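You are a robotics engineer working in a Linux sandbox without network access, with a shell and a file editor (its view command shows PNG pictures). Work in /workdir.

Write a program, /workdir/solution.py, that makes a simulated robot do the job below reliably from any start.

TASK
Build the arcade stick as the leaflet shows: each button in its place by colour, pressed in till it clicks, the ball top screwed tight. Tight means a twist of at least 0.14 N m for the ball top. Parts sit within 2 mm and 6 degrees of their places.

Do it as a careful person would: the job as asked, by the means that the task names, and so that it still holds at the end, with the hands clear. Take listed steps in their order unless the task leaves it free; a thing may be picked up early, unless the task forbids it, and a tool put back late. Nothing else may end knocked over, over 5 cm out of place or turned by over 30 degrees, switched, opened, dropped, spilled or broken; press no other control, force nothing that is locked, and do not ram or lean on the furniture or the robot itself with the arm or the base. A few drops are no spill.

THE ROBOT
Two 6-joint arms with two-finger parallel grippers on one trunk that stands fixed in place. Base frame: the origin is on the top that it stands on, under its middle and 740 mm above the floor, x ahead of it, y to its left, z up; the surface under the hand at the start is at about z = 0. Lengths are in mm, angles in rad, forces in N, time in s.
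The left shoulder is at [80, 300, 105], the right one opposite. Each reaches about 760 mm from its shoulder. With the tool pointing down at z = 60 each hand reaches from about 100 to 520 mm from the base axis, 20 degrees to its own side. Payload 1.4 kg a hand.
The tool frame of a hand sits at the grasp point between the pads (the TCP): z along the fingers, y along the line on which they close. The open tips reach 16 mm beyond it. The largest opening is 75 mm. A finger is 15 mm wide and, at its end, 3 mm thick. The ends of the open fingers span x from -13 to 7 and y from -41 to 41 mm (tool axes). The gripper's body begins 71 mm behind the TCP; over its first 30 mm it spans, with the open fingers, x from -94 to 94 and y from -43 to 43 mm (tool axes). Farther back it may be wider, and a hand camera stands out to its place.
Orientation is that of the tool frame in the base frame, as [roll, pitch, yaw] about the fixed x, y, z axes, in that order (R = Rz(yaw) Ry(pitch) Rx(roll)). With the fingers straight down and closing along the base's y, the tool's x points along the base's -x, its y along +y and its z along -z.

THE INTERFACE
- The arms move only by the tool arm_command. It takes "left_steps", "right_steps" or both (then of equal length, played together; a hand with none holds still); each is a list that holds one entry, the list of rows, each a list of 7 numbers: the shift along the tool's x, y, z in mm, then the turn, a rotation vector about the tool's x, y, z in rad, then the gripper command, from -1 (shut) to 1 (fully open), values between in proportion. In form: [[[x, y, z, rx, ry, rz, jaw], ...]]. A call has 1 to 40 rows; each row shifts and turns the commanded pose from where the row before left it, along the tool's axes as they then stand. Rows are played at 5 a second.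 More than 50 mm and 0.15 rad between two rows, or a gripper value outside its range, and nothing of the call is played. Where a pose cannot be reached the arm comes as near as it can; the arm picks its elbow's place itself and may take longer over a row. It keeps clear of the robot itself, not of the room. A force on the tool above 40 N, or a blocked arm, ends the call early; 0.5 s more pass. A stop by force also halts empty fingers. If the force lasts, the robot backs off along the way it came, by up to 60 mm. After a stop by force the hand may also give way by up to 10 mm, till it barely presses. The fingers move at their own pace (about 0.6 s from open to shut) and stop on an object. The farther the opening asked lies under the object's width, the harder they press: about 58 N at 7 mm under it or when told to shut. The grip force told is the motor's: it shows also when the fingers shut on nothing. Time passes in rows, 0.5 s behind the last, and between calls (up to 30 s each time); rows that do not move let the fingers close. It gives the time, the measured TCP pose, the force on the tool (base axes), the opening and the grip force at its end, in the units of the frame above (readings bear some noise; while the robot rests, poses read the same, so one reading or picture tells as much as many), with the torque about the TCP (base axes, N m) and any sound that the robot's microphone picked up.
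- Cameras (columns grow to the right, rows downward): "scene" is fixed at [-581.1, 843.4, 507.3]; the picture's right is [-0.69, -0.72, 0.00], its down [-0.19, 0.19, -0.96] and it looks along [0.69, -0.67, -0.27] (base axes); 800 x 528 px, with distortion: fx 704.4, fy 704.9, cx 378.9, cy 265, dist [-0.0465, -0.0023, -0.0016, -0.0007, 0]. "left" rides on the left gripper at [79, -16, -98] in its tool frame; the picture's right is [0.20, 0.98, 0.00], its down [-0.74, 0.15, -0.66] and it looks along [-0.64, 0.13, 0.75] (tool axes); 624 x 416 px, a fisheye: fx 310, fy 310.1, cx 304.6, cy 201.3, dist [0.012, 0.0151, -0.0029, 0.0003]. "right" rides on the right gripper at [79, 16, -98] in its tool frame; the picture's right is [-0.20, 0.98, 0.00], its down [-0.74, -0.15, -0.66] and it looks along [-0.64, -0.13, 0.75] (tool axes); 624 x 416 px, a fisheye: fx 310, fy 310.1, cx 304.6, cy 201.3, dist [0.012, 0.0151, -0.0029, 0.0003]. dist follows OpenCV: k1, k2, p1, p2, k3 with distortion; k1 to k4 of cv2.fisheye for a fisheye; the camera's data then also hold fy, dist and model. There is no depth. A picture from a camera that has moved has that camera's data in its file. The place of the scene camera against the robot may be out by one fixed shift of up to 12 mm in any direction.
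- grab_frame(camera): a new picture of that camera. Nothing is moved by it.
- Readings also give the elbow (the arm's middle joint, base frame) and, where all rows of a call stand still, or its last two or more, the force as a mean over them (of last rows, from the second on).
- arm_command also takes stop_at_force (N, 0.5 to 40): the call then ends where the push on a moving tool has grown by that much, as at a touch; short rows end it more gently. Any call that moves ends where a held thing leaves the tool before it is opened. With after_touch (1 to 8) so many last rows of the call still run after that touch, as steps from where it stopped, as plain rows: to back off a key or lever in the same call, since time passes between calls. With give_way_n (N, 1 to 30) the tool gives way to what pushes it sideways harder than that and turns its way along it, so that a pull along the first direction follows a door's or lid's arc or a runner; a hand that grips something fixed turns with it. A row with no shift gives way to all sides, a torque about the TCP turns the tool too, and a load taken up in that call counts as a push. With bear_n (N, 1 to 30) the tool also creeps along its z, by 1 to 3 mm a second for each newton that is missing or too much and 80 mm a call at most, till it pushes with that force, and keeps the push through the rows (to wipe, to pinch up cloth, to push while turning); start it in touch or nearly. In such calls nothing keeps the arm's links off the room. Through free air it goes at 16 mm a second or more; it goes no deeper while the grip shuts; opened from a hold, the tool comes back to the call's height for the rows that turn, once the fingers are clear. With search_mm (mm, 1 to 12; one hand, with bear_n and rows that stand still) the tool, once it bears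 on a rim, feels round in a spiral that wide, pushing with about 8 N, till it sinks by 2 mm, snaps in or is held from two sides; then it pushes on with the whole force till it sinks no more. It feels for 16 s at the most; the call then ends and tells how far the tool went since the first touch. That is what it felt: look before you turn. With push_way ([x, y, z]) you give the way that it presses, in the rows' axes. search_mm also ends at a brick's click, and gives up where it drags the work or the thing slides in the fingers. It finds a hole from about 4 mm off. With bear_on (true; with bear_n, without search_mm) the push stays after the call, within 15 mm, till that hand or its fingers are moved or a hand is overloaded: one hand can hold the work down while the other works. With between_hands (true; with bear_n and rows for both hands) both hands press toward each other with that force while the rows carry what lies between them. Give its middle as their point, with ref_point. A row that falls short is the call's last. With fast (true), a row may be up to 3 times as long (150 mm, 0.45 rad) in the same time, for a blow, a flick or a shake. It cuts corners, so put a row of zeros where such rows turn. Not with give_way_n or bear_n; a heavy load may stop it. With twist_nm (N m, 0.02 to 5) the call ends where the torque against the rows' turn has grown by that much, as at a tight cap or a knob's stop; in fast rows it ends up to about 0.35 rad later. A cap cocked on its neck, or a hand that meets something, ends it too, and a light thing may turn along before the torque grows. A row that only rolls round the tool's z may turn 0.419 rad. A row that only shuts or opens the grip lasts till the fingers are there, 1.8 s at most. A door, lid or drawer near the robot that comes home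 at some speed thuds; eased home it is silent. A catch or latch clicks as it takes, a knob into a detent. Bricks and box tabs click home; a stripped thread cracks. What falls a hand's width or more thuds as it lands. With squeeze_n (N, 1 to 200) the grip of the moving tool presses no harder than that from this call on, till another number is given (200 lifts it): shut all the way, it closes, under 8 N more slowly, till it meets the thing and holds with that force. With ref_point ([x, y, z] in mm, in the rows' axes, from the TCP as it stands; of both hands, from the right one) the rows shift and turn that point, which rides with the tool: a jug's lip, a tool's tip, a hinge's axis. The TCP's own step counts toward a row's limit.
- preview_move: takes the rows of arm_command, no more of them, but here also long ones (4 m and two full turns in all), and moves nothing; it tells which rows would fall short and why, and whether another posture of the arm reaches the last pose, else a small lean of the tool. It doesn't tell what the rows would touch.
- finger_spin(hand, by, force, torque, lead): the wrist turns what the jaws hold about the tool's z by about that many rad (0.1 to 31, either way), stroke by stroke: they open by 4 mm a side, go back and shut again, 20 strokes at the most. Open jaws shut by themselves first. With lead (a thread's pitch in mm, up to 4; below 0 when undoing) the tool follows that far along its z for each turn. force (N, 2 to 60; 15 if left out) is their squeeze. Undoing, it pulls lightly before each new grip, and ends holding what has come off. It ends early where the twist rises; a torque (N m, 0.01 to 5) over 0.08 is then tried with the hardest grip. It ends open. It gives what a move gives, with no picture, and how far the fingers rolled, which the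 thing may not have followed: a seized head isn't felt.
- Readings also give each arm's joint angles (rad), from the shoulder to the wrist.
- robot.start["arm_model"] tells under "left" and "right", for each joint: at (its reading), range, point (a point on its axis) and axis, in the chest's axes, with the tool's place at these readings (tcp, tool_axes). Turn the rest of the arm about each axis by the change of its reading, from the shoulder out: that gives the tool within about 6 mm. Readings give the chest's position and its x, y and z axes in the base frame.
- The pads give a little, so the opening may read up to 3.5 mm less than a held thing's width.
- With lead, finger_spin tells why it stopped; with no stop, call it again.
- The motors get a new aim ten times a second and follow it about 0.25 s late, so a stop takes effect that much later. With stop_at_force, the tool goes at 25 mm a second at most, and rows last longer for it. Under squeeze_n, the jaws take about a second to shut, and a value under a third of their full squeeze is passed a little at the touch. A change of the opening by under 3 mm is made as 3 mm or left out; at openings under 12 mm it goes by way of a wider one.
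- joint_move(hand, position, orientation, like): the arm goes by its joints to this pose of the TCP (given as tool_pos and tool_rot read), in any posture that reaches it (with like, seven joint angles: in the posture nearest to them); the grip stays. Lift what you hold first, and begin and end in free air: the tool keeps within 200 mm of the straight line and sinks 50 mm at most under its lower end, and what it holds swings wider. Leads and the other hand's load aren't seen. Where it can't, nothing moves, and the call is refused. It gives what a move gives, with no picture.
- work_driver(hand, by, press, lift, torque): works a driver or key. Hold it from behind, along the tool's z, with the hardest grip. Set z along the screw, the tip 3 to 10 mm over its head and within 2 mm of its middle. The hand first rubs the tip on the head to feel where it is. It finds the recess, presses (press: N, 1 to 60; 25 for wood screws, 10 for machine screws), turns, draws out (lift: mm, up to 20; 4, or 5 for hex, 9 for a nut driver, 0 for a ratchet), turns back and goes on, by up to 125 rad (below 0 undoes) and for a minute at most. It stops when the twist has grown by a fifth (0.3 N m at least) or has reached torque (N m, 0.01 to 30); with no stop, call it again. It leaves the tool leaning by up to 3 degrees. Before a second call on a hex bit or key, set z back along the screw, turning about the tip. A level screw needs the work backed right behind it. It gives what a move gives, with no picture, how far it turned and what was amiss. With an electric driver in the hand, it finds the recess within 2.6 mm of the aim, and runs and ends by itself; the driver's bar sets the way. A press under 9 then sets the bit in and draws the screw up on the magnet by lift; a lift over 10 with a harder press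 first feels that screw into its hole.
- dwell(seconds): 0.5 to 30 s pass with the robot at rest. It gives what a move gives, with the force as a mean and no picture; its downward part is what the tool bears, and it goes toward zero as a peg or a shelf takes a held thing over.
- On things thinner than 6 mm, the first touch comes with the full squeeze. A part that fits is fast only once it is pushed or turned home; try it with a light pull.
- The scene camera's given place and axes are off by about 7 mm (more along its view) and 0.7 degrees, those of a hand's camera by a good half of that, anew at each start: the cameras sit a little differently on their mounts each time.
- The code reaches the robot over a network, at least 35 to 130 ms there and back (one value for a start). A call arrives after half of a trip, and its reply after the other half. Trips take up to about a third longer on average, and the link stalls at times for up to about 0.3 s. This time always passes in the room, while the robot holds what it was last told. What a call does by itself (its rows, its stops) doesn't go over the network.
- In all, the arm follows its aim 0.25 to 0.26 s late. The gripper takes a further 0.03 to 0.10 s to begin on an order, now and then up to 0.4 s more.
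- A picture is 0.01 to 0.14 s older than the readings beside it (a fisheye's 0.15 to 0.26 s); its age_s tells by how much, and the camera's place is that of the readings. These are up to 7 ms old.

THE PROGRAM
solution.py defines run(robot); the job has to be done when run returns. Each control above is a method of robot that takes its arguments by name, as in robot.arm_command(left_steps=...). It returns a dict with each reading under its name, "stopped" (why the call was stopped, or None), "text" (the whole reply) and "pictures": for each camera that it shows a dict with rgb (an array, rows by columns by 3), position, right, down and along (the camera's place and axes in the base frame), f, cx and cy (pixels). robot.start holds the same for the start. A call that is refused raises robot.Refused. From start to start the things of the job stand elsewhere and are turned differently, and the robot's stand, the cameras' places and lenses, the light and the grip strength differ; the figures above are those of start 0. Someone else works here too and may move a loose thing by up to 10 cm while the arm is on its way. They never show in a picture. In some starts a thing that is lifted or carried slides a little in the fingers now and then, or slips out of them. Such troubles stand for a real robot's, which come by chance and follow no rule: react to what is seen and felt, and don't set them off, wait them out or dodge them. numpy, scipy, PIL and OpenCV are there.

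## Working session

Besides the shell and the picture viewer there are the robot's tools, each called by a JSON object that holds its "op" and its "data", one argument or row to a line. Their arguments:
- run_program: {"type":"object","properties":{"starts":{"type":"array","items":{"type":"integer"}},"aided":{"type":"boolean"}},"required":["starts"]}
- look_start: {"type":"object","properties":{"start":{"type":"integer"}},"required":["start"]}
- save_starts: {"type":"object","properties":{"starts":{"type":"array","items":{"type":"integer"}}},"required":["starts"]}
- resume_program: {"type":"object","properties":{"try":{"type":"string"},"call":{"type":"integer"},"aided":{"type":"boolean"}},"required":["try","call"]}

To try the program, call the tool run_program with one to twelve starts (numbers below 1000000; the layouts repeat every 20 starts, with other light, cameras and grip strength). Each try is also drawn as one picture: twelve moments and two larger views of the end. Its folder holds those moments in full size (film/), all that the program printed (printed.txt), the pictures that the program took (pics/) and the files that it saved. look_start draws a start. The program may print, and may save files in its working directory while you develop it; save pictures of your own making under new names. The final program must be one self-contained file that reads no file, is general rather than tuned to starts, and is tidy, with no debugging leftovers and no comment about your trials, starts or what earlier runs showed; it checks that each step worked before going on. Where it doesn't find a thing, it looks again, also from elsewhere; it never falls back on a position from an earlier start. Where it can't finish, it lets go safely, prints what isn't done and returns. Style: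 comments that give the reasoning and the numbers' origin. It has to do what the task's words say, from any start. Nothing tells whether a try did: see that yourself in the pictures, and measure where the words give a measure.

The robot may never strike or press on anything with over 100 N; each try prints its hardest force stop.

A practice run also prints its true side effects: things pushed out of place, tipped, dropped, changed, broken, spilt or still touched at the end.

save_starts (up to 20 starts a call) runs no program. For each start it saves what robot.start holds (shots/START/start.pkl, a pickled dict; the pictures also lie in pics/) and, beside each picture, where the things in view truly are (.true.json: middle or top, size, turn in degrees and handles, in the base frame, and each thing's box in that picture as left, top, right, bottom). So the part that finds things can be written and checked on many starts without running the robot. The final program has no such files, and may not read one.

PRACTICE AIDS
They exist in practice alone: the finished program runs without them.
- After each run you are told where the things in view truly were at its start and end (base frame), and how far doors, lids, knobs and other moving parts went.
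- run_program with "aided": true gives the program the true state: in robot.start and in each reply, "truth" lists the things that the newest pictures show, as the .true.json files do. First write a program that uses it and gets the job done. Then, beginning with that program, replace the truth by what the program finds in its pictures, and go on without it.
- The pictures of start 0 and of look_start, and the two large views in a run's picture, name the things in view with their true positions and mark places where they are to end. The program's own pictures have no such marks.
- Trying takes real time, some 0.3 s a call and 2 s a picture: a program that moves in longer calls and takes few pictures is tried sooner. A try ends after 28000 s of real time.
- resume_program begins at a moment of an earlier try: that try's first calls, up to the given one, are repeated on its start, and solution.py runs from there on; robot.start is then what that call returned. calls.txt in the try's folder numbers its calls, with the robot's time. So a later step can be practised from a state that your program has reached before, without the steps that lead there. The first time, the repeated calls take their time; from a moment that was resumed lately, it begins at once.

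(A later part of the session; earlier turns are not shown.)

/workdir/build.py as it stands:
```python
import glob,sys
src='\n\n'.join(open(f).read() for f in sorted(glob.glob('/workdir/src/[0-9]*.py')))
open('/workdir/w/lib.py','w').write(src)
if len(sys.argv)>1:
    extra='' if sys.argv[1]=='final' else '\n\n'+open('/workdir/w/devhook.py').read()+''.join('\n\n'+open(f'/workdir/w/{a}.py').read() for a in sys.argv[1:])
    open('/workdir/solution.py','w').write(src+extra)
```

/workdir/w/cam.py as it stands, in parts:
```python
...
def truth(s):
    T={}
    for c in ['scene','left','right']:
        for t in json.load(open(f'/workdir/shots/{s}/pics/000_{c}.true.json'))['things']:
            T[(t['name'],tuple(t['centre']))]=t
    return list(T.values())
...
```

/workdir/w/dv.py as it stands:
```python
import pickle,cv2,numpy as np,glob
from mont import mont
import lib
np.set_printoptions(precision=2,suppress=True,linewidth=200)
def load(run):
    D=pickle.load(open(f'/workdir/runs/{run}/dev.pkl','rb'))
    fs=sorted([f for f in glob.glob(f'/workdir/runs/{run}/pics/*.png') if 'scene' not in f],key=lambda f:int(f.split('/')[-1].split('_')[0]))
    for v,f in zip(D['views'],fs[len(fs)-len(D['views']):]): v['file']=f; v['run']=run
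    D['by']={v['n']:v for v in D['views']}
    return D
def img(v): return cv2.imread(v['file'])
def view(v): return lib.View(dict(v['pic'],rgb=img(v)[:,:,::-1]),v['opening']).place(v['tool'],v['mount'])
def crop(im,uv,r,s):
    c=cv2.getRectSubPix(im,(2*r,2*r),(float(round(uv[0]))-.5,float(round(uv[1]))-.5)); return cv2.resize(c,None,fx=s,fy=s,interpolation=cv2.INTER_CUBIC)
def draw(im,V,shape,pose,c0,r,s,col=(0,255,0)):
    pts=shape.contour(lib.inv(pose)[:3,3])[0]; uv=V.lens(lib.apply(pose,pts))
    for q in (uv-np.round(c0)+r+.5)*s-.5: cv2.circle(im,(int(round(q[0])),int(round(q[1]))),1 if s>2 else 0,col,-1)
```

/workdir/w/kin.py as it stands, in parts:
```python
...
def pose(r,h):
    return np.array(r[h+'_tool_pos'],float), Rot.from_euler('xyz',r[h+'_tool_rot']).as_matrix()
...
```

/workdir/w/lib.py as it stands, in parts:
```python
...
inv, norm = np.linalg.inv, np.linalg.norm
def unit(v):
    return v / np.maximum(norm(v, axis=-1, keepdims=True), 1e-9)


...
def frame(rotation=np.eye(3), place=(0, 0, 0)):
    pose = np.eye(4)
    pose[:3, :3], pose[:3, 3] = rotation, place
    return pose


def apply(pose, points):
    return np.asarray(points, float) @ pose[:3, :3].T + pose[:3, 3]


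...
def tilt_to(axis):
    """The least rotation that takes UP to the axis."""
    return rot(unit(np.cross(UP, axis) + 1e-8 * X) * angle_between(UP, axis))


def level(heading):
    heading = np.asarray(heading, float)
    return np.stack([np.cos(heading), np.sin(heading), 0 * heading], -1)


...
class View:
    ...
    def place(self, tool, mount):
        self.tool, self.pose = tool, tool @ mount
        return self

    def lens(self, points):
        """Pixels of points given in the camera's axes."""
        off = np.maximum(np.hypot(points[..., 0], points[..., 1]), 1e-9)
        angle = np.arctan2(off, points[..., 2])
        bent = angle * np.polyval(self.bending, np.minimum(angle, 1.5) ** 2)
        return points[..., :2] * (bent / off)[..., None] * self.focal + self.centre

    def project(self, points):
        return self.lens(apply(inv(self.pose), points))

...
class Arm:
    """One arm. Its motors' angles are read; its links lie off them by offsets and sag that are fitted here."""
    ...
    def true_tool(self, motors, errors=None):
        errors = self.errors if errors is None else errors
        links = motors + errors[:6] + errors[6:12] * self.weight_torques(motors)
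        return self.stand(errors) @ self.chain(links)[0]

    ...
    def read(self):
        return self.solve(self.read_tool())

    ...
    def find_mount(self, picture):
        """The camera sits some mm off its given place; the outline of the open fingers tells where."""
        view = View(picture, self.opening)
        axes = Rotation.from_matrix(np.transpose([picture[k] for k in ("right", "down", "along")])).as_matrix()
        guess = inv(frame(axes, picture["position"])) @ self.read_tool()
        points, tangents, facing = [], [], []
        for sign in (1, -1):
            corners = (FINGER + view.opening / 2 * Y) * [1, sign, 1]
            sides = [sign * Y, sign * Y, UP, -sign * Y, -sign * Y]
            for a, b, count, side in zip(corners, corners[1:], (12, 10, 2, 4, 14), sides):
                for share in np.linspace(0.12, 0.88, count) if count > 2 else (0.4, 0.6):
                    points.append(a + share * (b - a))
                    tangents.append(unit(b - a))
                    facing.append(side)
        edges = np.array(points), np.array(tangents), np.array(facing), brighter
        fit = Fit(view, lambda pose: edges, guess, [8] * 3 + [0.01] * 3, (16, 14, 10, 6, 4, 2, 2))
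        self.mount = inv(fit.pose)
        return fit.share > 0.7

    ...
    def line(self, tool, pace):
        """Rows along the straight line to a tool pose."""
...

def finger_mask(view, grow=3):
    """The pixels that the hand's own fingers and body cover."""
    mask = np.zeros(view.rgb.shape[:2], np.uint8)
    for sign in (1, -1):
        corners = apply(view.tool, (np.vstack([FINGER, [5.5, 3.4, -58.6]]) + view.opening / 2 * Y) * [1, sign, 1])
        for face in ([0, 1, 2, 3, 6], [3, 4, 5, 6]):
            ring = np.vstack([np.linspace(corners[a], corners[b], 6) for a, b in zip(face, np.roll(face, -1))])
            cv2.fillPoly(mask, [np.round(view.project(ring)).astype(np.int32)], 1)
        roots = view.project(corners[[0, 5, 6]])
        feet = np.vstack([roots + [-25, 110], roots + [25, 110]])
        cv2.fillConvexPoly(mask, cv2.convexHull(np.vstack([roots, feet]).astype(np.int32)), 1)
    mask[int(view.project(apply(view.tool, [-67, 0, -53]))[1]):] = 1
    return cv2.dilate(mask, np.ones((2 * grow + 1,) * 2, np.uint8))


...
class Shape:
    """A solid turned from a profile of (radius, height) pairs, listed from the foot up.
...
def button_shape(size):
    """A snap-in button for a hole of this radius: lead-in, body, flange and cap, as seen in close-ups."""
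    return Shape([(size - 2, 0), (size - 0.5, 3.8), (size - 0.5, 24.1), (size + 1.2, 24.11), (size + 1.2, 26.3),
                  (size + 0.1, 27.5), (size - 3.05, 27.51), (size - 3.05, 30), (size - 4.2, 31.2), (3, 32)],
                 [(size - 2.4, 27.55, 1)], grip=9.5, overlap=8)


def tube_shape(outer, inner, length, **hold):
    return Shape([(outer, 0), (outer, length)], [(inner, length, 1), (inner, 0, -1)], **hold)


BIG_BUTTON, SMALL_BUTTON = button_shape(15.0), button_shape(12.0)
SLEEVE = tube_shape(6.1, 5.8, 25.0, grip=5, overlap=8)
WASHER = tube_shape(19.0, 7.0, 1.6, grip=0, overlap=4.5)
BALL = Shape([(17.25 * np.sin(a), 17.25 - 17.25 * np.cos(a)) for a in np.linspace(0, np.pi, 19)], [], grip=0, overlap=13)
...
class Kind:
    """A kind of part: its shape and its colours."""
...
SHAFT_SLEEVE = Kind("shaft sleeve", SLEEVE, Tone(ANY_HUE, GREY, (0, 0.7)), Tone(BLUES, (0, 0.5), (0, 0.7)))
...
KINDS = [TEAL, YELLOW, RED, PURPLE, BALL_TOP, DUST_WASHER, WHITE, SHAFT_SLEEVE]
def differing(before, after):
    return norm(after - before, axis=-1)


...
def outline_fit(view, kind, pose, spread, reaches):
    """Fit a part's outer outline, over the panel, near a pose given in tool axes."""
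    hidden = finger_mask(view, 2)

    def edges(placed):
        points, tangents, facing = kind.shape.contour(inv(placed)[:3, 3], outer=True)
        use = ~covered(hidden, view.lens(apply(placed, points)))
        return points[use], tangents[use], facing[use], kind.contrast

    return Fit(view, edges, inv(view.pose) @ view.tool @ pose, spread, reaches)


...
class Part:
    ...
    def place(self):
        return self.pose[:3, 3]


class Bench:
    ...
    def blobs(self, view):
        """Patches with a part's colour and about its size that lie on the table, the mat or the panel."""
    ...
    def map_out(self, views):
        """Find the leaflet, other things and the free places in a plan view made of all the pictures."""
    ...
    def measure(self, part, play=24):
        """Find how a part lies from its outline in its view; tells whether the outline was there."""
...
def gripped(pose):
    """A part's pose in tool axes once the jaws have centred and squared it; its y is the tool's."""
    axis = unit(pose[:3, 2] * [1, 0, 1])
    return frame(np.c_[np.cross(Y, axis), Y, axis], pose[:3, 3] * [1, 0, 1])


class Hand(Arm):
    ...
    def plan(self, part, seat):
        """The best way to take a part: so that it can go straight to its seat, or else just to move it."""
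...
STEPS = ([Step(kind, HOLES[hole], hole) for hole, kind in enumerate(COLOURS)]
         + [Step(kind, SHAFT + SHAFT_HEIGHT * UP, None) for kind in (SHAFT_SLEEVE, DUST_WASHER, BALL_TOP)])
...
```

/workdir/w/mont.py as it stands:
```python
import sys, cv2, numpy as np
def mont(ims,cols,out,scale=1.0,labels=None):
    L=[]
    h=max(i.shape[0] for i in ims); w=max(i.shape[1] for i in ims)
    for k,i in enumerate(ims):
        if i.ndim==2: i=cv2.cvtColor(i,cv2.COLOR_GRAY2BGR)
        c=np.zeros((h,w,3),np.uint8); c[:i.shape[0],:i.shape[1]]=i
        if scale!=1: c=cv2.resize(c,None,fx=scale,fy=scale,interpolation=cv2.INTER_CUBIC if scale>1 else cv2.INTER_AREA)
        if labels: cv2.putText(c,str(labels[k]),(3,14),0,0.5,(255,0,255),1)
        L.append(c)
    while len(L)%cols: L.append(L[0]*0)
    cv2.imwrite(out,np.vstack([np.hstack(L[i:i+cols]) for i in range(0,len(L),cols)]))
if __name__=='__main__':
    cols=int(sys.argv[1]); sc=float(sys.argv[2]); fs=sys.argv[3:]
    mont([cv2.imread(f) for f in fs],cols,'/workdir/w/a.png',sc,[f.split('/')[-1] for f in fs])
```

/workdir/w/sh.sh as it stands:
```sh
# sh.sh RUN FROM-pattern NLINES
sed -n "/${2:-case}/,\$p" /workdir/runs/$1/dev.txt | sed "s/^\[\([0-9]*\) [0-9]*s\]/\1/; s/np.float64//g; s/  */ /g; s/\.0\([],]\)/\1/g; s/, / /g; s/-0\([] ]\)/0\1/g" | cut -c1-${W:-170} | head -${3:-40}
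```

```bash
cd /workdir/w && cat > maps.py <<'E'
import sys,pickle
from dv import *
from lib import *
ims=[]
for run in sys.argv[1:]:
    D=load(run); B=Bench(); B.case.pose=D['case']
    class R: start=D['start']
    arms={h:Arm(R,h) for h in('left','right')}
    for h in arms: arms[h].errors=D['errors'][h]
    V=[view(v).place(arms[v['h']].true_tool(v['motors']),v['mount']) for v in D['views'] if v['tag']=='prep' and 'survey' in v['where']]
    B.map_out(V); im=(np.dstack(B.maps)[...,[1,0,2]]*255).astype(np.uint8).copy()
    P=lambda p:(int((p[1]+680)/2.5),int(p[0]/2.5))
    cv2.line(im,P(apply(B.leaflet,210*Y)),P(apply(B.leaflet,-210*Y)),(255,255,255),1)
    T={t['name']:t['centre'] for v in D['views'] for t in v['truth']}
    print(run,B.leaflet[:2,3],T['arcade stick leaflet'],T['arcade stick case'],B.case.pose[:2,3])
    ims.append(im[::-1,::-1])
mont(ims,2,'a.png',1.3)
E
python3 maps.py 011_start0 011_start6 011_start13 011_start14
```

```text
011_start0 [527.5 -15. ] [625.0, -14.0, 133.0] [350.0, -14.0, 48.0] [347.82 -15.82]
011_start6 [530.   87.5] [625.0, 86.0, 133.0] [350.0, 86.0, 48.0] [350.86  84.8 ]
011_start13 [522.5  22.5] [625.0, 18.0, 133.0] [350.0, 36.0, 48.0] [342.85  39.05]
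011_start14 [480.  -5.] [583.0, 6.0, 133.0] [300.0, -14.0, 48.0] [292.62 -18.93]
```

View /workdir/w/a.png

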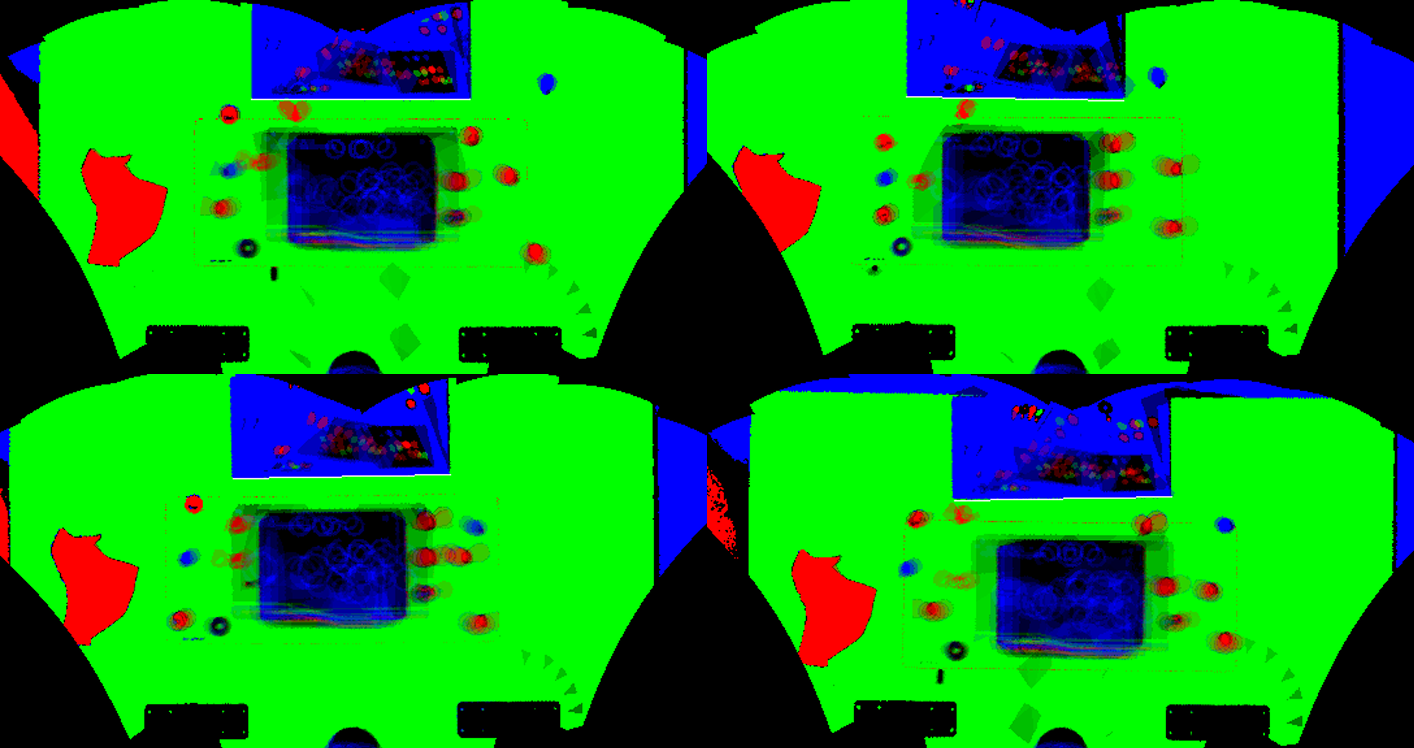

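```bash
cd /workdir/w && cat > t14.py <<'E'
from dv import *
from lib import *
D=load('011_start14'); B=Bench(); B.case.pose=D['case']; B.leaflet=frame(place=[480,0,0])
class R: start=D['start']
H={h:Hand(R,h,B) for h in('left','right')}
for h in H: H[h].errors=D['errors'][h]; H[h].mount=[v for v in D['views'] if v['h']==h][-1]['mount']
for n in (4,6,8,10,489,492):
    v=D['by'][n]; V=view(v).place(H[v['h']].true_tool(v['motors']),v['mount'])
    for b in B.blobs(V):
        if b.kind is SHAFT_SLEEVE and norm(b.place[:2]-[144,235])<40:
            print(n,B.measure(b),b.place,b.pose[:3,2],[round(h.plan(b,STEPS[10].seat).cost,1) for h in H.values()]); keep=b
import cam
for s in (0,8,10,14): print([t for t in cam.truth(s) if 'sleeve' in t['name']])
for hd in range(0,180,10):
    keep.pose=frame(tilt_to(level(np.radians(hd))),[138,232,6.2]); P=[h.plan(keep,STEPS[10].seat) for h in H.values()]
    print(hd,[(round(p.cost,1),p.direct) for p in P])
E
python3 t14.py | sed 's/np.float64//g; s/np.//g'; W=150 sh sh.sh 011_start14 "===== shaft" 24
```

```text
4 True [140.07 227.17  16.01] [-0.24 -0.35  0.91] [(1.9), (2.3)]
6 True [141.   229.11  16.41] [-0.02 -0.18  0.98] [(1.2), (1.6)]
8 True [143.85 230.9   12.85] [ 0.99 -0.1   0.07] [(5.8), inf]
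10 True [143.04 231.93  10.39] [ 1.   -0.08  0.02] [(5.9), inf]
489 True [137.97 228.4    6.37] [-1.    0.07  0.02] [(5.2), inf]
492 True [139.71 232.71   9.25] [-1.    0.09 -0.02] [(5.2), inf]
[]
[{'name': 'shaft sleeve', 'centre': [194.0, 220.0, 6.0], 'size': [13.0, 13.0, 25.0], 'yaw': -93.0, 'tilt': 90, 'foot_top_z': [-2.0, 14.0]}]
[{'name': 'shaft sleeve', 'centre': [196.0, 152.0, 6.0], 'size': [13.0, 13.0, 25.0], 'yaw': 86.0, 'tilt': 90, 'foot_top_z': [-3.0, 15.0]}]
[{'name': 'shaft sleeve', 'centre': [144.0, 235.0, 6.0], 'size': [13.0, 13.0, 25.0], 'yaw': 85.0, 'tilt': 90, 'foot_top_z': [-3.0, 15.0]}]
0 [((5.4), True_), (inf, False)]
10 [((4.7), True_), (inf, False)]
20 [((4.7), True_), (inf, False)]
30 [((4.8), True_), (inf, False)]
40 [((5.0), True_), (inf, False)]
50 [((6.5), True_), (inf, False)]
60 [((6.0), True_), (inf, False)]
70 [((5.7), True_), ((6.3), True_)]
80 [((5.7), True_), ((5.3), True_)]
90 [((6.5), True_), ((5.3), True_)]
100 [((6.5), True_), ((5.3), True_)]
110 [((7.2), True_), ((6.3), True_)]
120 [(inf, False), (inf, False)]
130 [((12.8), False_), (inf, False)]
140 [((6.8), True_), ((7.3), True_)]
150 [((5.5), True_), ((5.8), True_)]
160 [((5.5), True_), (inf, False)]
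170 [((5.5), True_), (inf, False)]
487 ===== shaft sleeve None t 772.8
487 meas v4 d382 True 38 0.79 [140 227 16] tilt 24/90 err [2.1 4.5 10.5]
487 meas v138 d194 True 18 0.58 [307 -208 21] tilt 99/90 err [54.9 -467.5 15.1]
487 meas v239 d413 True 16 0.73 [499 -190 12] tilt 77/90 err [-459.8 -309.3 6]
487 meas v277 d416 True 21 0.61 [574 -193 32] tilt 23/90 err [-524.8 -306.7 26]
487 meas v416 d189 False 13 0.53 [475 199 12] tilt 75/90 err [330.2 -65.7 6.5]
487 meas v451 d364 True 45 0.86 [135 213 11] tilt 78/90 err [-17.3 -9.7 4.7]
487 meas v453 d369 True 27 0.67 [194 196 14] tilt 80/90 err [-20.1 -62.2 7.8]
487 travel R [136 219 56] pitch 0.82 roll 0.02 j6 -0.3 slack 1.03
490 travel L [195 194 54] pitch -0.00 roll 0.00 j6 -0.5 slack 0.50
492 meas v492 d162 False 11 0.51 [194 196 14] tilt 5/90 err [51.5 40.2 7.8]
493 travel R [313 -212 60] pitch -0.53 roll 0.00 j6 -0.6 slack 0.14
495 meas v495 d168 False 4 0.45 [307 -208 21] tilt 33/90 err [389.2 -264.7 15.1]
495 TROUBLE in fetch none is to be seen where a hand can take it
495 recover
508 meas v502 d431 True 24 0.77 [580 -183 18] tilt 92/90 err [-558 -234.5 12.3]
508 TROUBLE in fetch none is to be seen where a hand can take it
508 recover
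520 TROUBLE in fetch none is to be seen where a hand can take it
520 recover
532 TROUBLE in fetch none is to be seen where a hand can take it
532 recover
544 TROUBLE in fetch none is to be seen where a hand can take it
544 recover
```

```bash
cd /workdir && python3 - <<'E'
p='src/50_shapes.py'; s=open(p).read()
s=s.replace('''    return Shape([(size - 2, 0), (size - 0.5, 3.8), (size - 0.5, 24.1), (size + 1.2, 24.11), (size + 1.2, 26.3),
                  (size + 0.1, 27.5), (size - 3.05, 27.51), (size - 3.05, 30), (size - 4.2, 31.2), (3, 32)],
                 [(size - 2.4, 27.55, 1)], grip=9.5, overlap=8)''','''    return Shape([(size - 1.85, 0), (size - 0.3, 3.8), (size - 0.3, 24.3), (size + 1.4, 24.31), (size + 1.4, 26.6),
                  (size + 0.3, 27.8), (size - 2.9, 27.81), (size - 2.9, 30.3), (size - 4.1, 31.5), (3, 32.3)],
                 [(size - 2.25, 27.85, 1)], grip=9.5, overlap=8)''')
s=s.replace("tube_shape(6.1, 5.8, 25.0","tube_shape(6.25, 5.8, 25.3").replace("tube_shape(19.0, 7.0, 1.6","tube_shape(19.15, 7.0, 1.6").replace("17.25","17.5")
open(p,'w').write(s)
E
python3 build.py; cd w; cat > piv.py <<'E'
import sys,pickle
from dv import *
from lib import *
from collections import defaultdict
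A=defaultdict(list); ims=[]
for run in sys.argv[1:]:
    D=load(run)
    for r in D['rec']:
        if r['what']=='measure' or r['true'] is None: continue
        v=D['by'][r['n']]; tc=inv(r['case'])@v['tool']; V=view(v)
        true=apply(inv(tc),r['true']); eye=v['mount'][:3,3]
        K=[k for k in KINDS if k.name==r['kind']][0]
        f=outline_fit(V,K,r['held'],[3,1,3,.01,.2,.01],(5,4,3,2,2)); P=v['mount']@f.pose
        ax=(tc@P)[:3,2]; al=unit(np.r_[-tc[:2,0],0]); e=[norm(P[:3,3]-eye)-norm(true-eye),np.degrees(ax@al),f.share]
        if K.name[0] in 'sd': print(K.name,np.round(e,1),r['tilt'])
        if r['tilt']<2 and r['part'][2,3]>17: A[K.name].append(e)
        if (abs(e[0])>2.5 and r['part'][2,3]>17 or K.name[0] in 'sd' and r['n']%4==0) and len(ims)<18:
            c=V.lens(f.pose[:3,3]); im=crop(img(v),c,60,2); draw(im,V,K.shape,f.pose,c,60,2); ims.append(im)
for k,L in A.items():
    L=np.array(L); print(k.ljust(14),len(L),'depth,tilt,share mean',L.mean(0),'sd',L.std(0))
mont(ims,6,'a.png')
E
python3 piv.py 011_start0 011_start6 011_start13 011_start14
```

```text
shaft sleeve [-2.5 -6.7  0.8] 0
shaft sleeve [-3.5 -3.2  0.6] 1
shaft sleeve [-5.  -0.   0.7] 0
shaft sleeve [-4.  -5.2  0.7] 1
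shaft sleeve [-2.7 -4.2  0.7] 5
shaft sleeve [-1.6 -2.2  0.6] 7
shaft sleeve [-2.2 -0.5  0.8] 8
shaft sleeve [-2.5  0.   0.7] 7
shaft sleeve [-2.4  1.6  0.7] 7
shaft sleeve [-1.1 -1.3  0.7] 7
dust washer [-0.2  0.8  0.9] 0
dust washer [-2.9  1.5  0.6] 1
dust washer [-1.6  1.6  0.8] 0
dust washer [-0.6  0.9  0.8] 0
white button   24 depth,tilt,share mean [-1.45  0.1   0.61] sd [1.44 4.11 0.07]
teal button    13 depth,tilt,share mean [-0.55 -1.45  0.56] sd [0.91 3.48 0.18]
red button     24 depth,tilt,share mean [-0.33  2.15  0.81] sd [0.63 2.41 0.09]
purple button  26 depth,tilt,share mean [-1.79  0.34  0.27] sd [1.8  4.21 0.27]
yellow button  10 depth,tilt,share mean [-0.67  5.2   0.77] sd [1.36 1.88 0.14]
shaft sleeve   4 depth,tilt,share mean [-3.75 -3.79  0.69] sd [0.9  2.5  0.06]
dust washer    4 depth,tilt,share mean [-1.36  1.19  0.77] sd [1.03 0.33 0.09]
```

View /workdir/w/a.png

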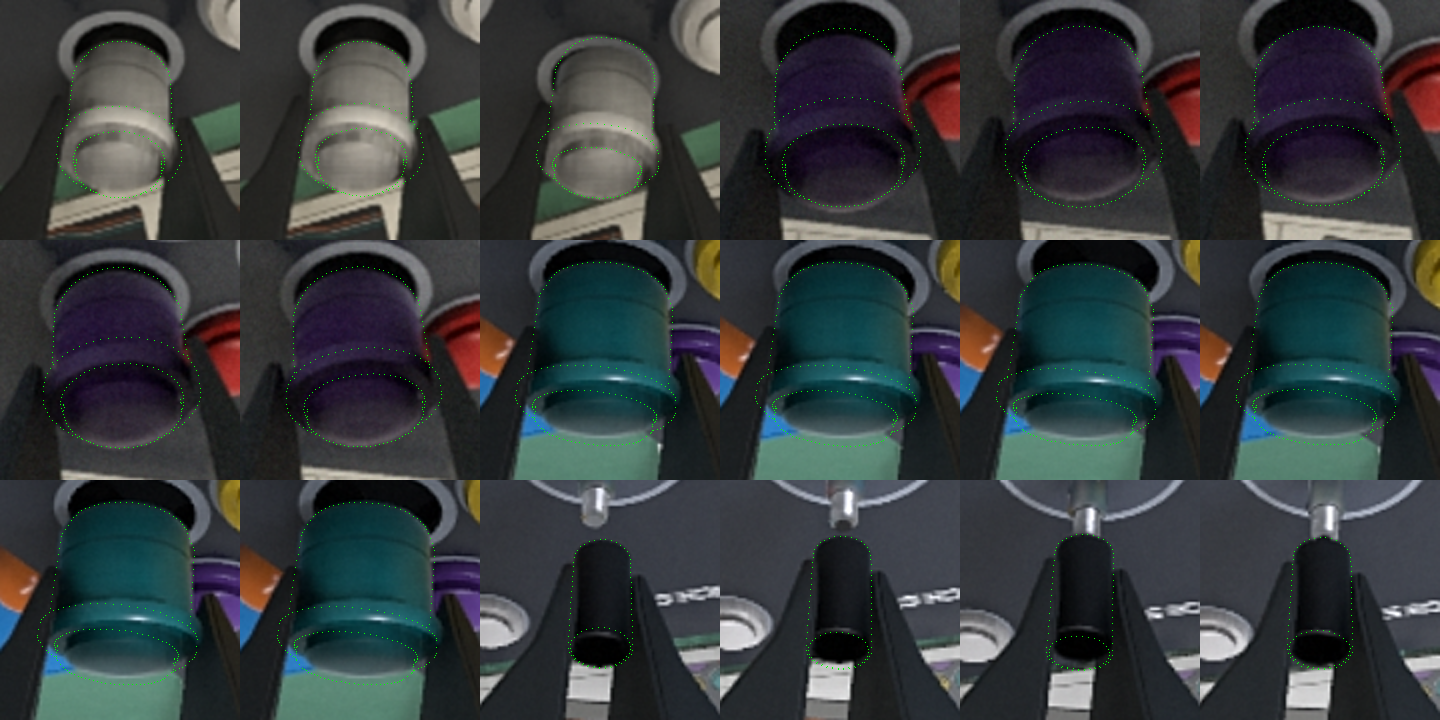

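```bash
cd /workdir && python3 - <<'E'
p='src/40_case.py'; s=open(p).read()
s=s.replace("def finger_mask(view, grow=3):","def finger_mask(view, grow=3, sides=(1, -1)):").replace('''    for sign in (1, -1):
        corners = apply(view.tool''','''    for sign in sides:
        corners = apply(view.tool''')
open(p,'w').write(s)
p='src/50_shapes.py'; s=open(p).read()
s=s.replace('''    hidden = finger_mask(view, 2)
''','''    # Of what lies between the pads, a finger hides something only if the camera is on its outer side.
    aside = (inv(view.tool) @ view.pose)[1, 3]
    hidden = finger_mask(view, 1, [np.sign(aside)] if abs(aside) > view.opening / 2 + 5 else [])
''')
open(p,'w').write(s)
E
python3 build.py; cd w; cat > piv.py <<'E'
import sys,pickle
from dv import *
from lib import *
import lib
from collections import defaultdict
A=defaultdict(list); c0=Kind.contrast
for run in sys.argv[1:]:
    D=load(run)
    for r in D['rec']:
        if r['what']=='measure' or r['true'] is None or not(r['tilt']<3 and r['part'][2,3]>17): continue
        v=D['by'][r['n']]; tc=inv(r['case'])@v['tool']; V=view(v)
        true=apply(inv(tc),r['true']); eye=v['mount'][:3,3]
        K=[k for k in KINDS if k.name==r['kind']][0]; e=[]
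        for sy,con in ((1,0),(.1,0),(.03,0),(1,1),(.1,1),(.03,1)):
            Kind.contrast=(lambda s,a,b:differing(a,b)*(c0(s,a,b)>0)) if con else c0
            f=outline_fit(V,K,gripped(r['held']),[3,sy,3,.003,.003,.003],(5,4,3,2,2)); P=v['mount']@f.pose
            e.append(norm(P[:3,3]-eye)-norm(true-eye))
        A[K.name].append(e+[f.share])
for k,L in A.items():
    L=np.array(L); print(k.ljust(14),len(L),'mean',L.mean(0),'sd',L.std(0))
E
python3 piv.py 011_start0 011_start6 011_start13 011_start14
```

```text
white button   24 mean [-1.33 -1.55 -1.58 -1.02 -1.47 -1.52  0.54] sd [1.78 1.56 1.52 1.62 1.53 1.5  0.07]
teal button    13 mean [ 0.1  -0.22 -0.29  0.38  0.02 -0.08  0.76] sd [0.73 0.75 0.74 1.45 1.06 1.06 0.09]
red button     27 mean [-0.5  -0.91 -1.02 -0.74 -0.88 -0.94  0.76] sd [0.57 0.82 0.87 0.69 0.75 0.78 0.06]
purple button  26 mean [-1.28 -1.02 -1.04  0.08 -0.5  -0.6   0.67] sd [1.32 0.96 0.95 1.26 0.72 0.73 0.09]
yellow button  13 mean [-1.32 -1.65 -1.72 -0.77 -1.16 -1.24  0.71] sd [1.39 1.39 1.41 0.64 0.66 0.72 0.09]
shaft sleeve   4 mean [-1.54 -1.02 -1.19 -1.56 -0.45 -0.46  0.48] sd [2.04 1.18 1.32 2.   0.42 0.31 0.03]
dust washer    4 mean [-2.06 -3.24 -3.28 -2.05 -3.28 -3.32  0.45] sd [1.92 2.41 2.41 1.98 2.44 2.43 0.1 ]
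```

```bash
cd /workdir/w; cat > wv.py <<'E'
from dv import *
from lib import *
D=load('011_start6'); ims=[]
for n in (405,409,411,413,415,420):
    v=D['by'][n]; V=view(v); c=V.project(apply(V.tool,[-3,0,15])); ims.append(cv2.convertScaleAbs(crop(img(v),c,75,3),alpha=1.6))
mont(ims,3,'a.png')
E
python3 wv.py
```

```text
(no output)
```

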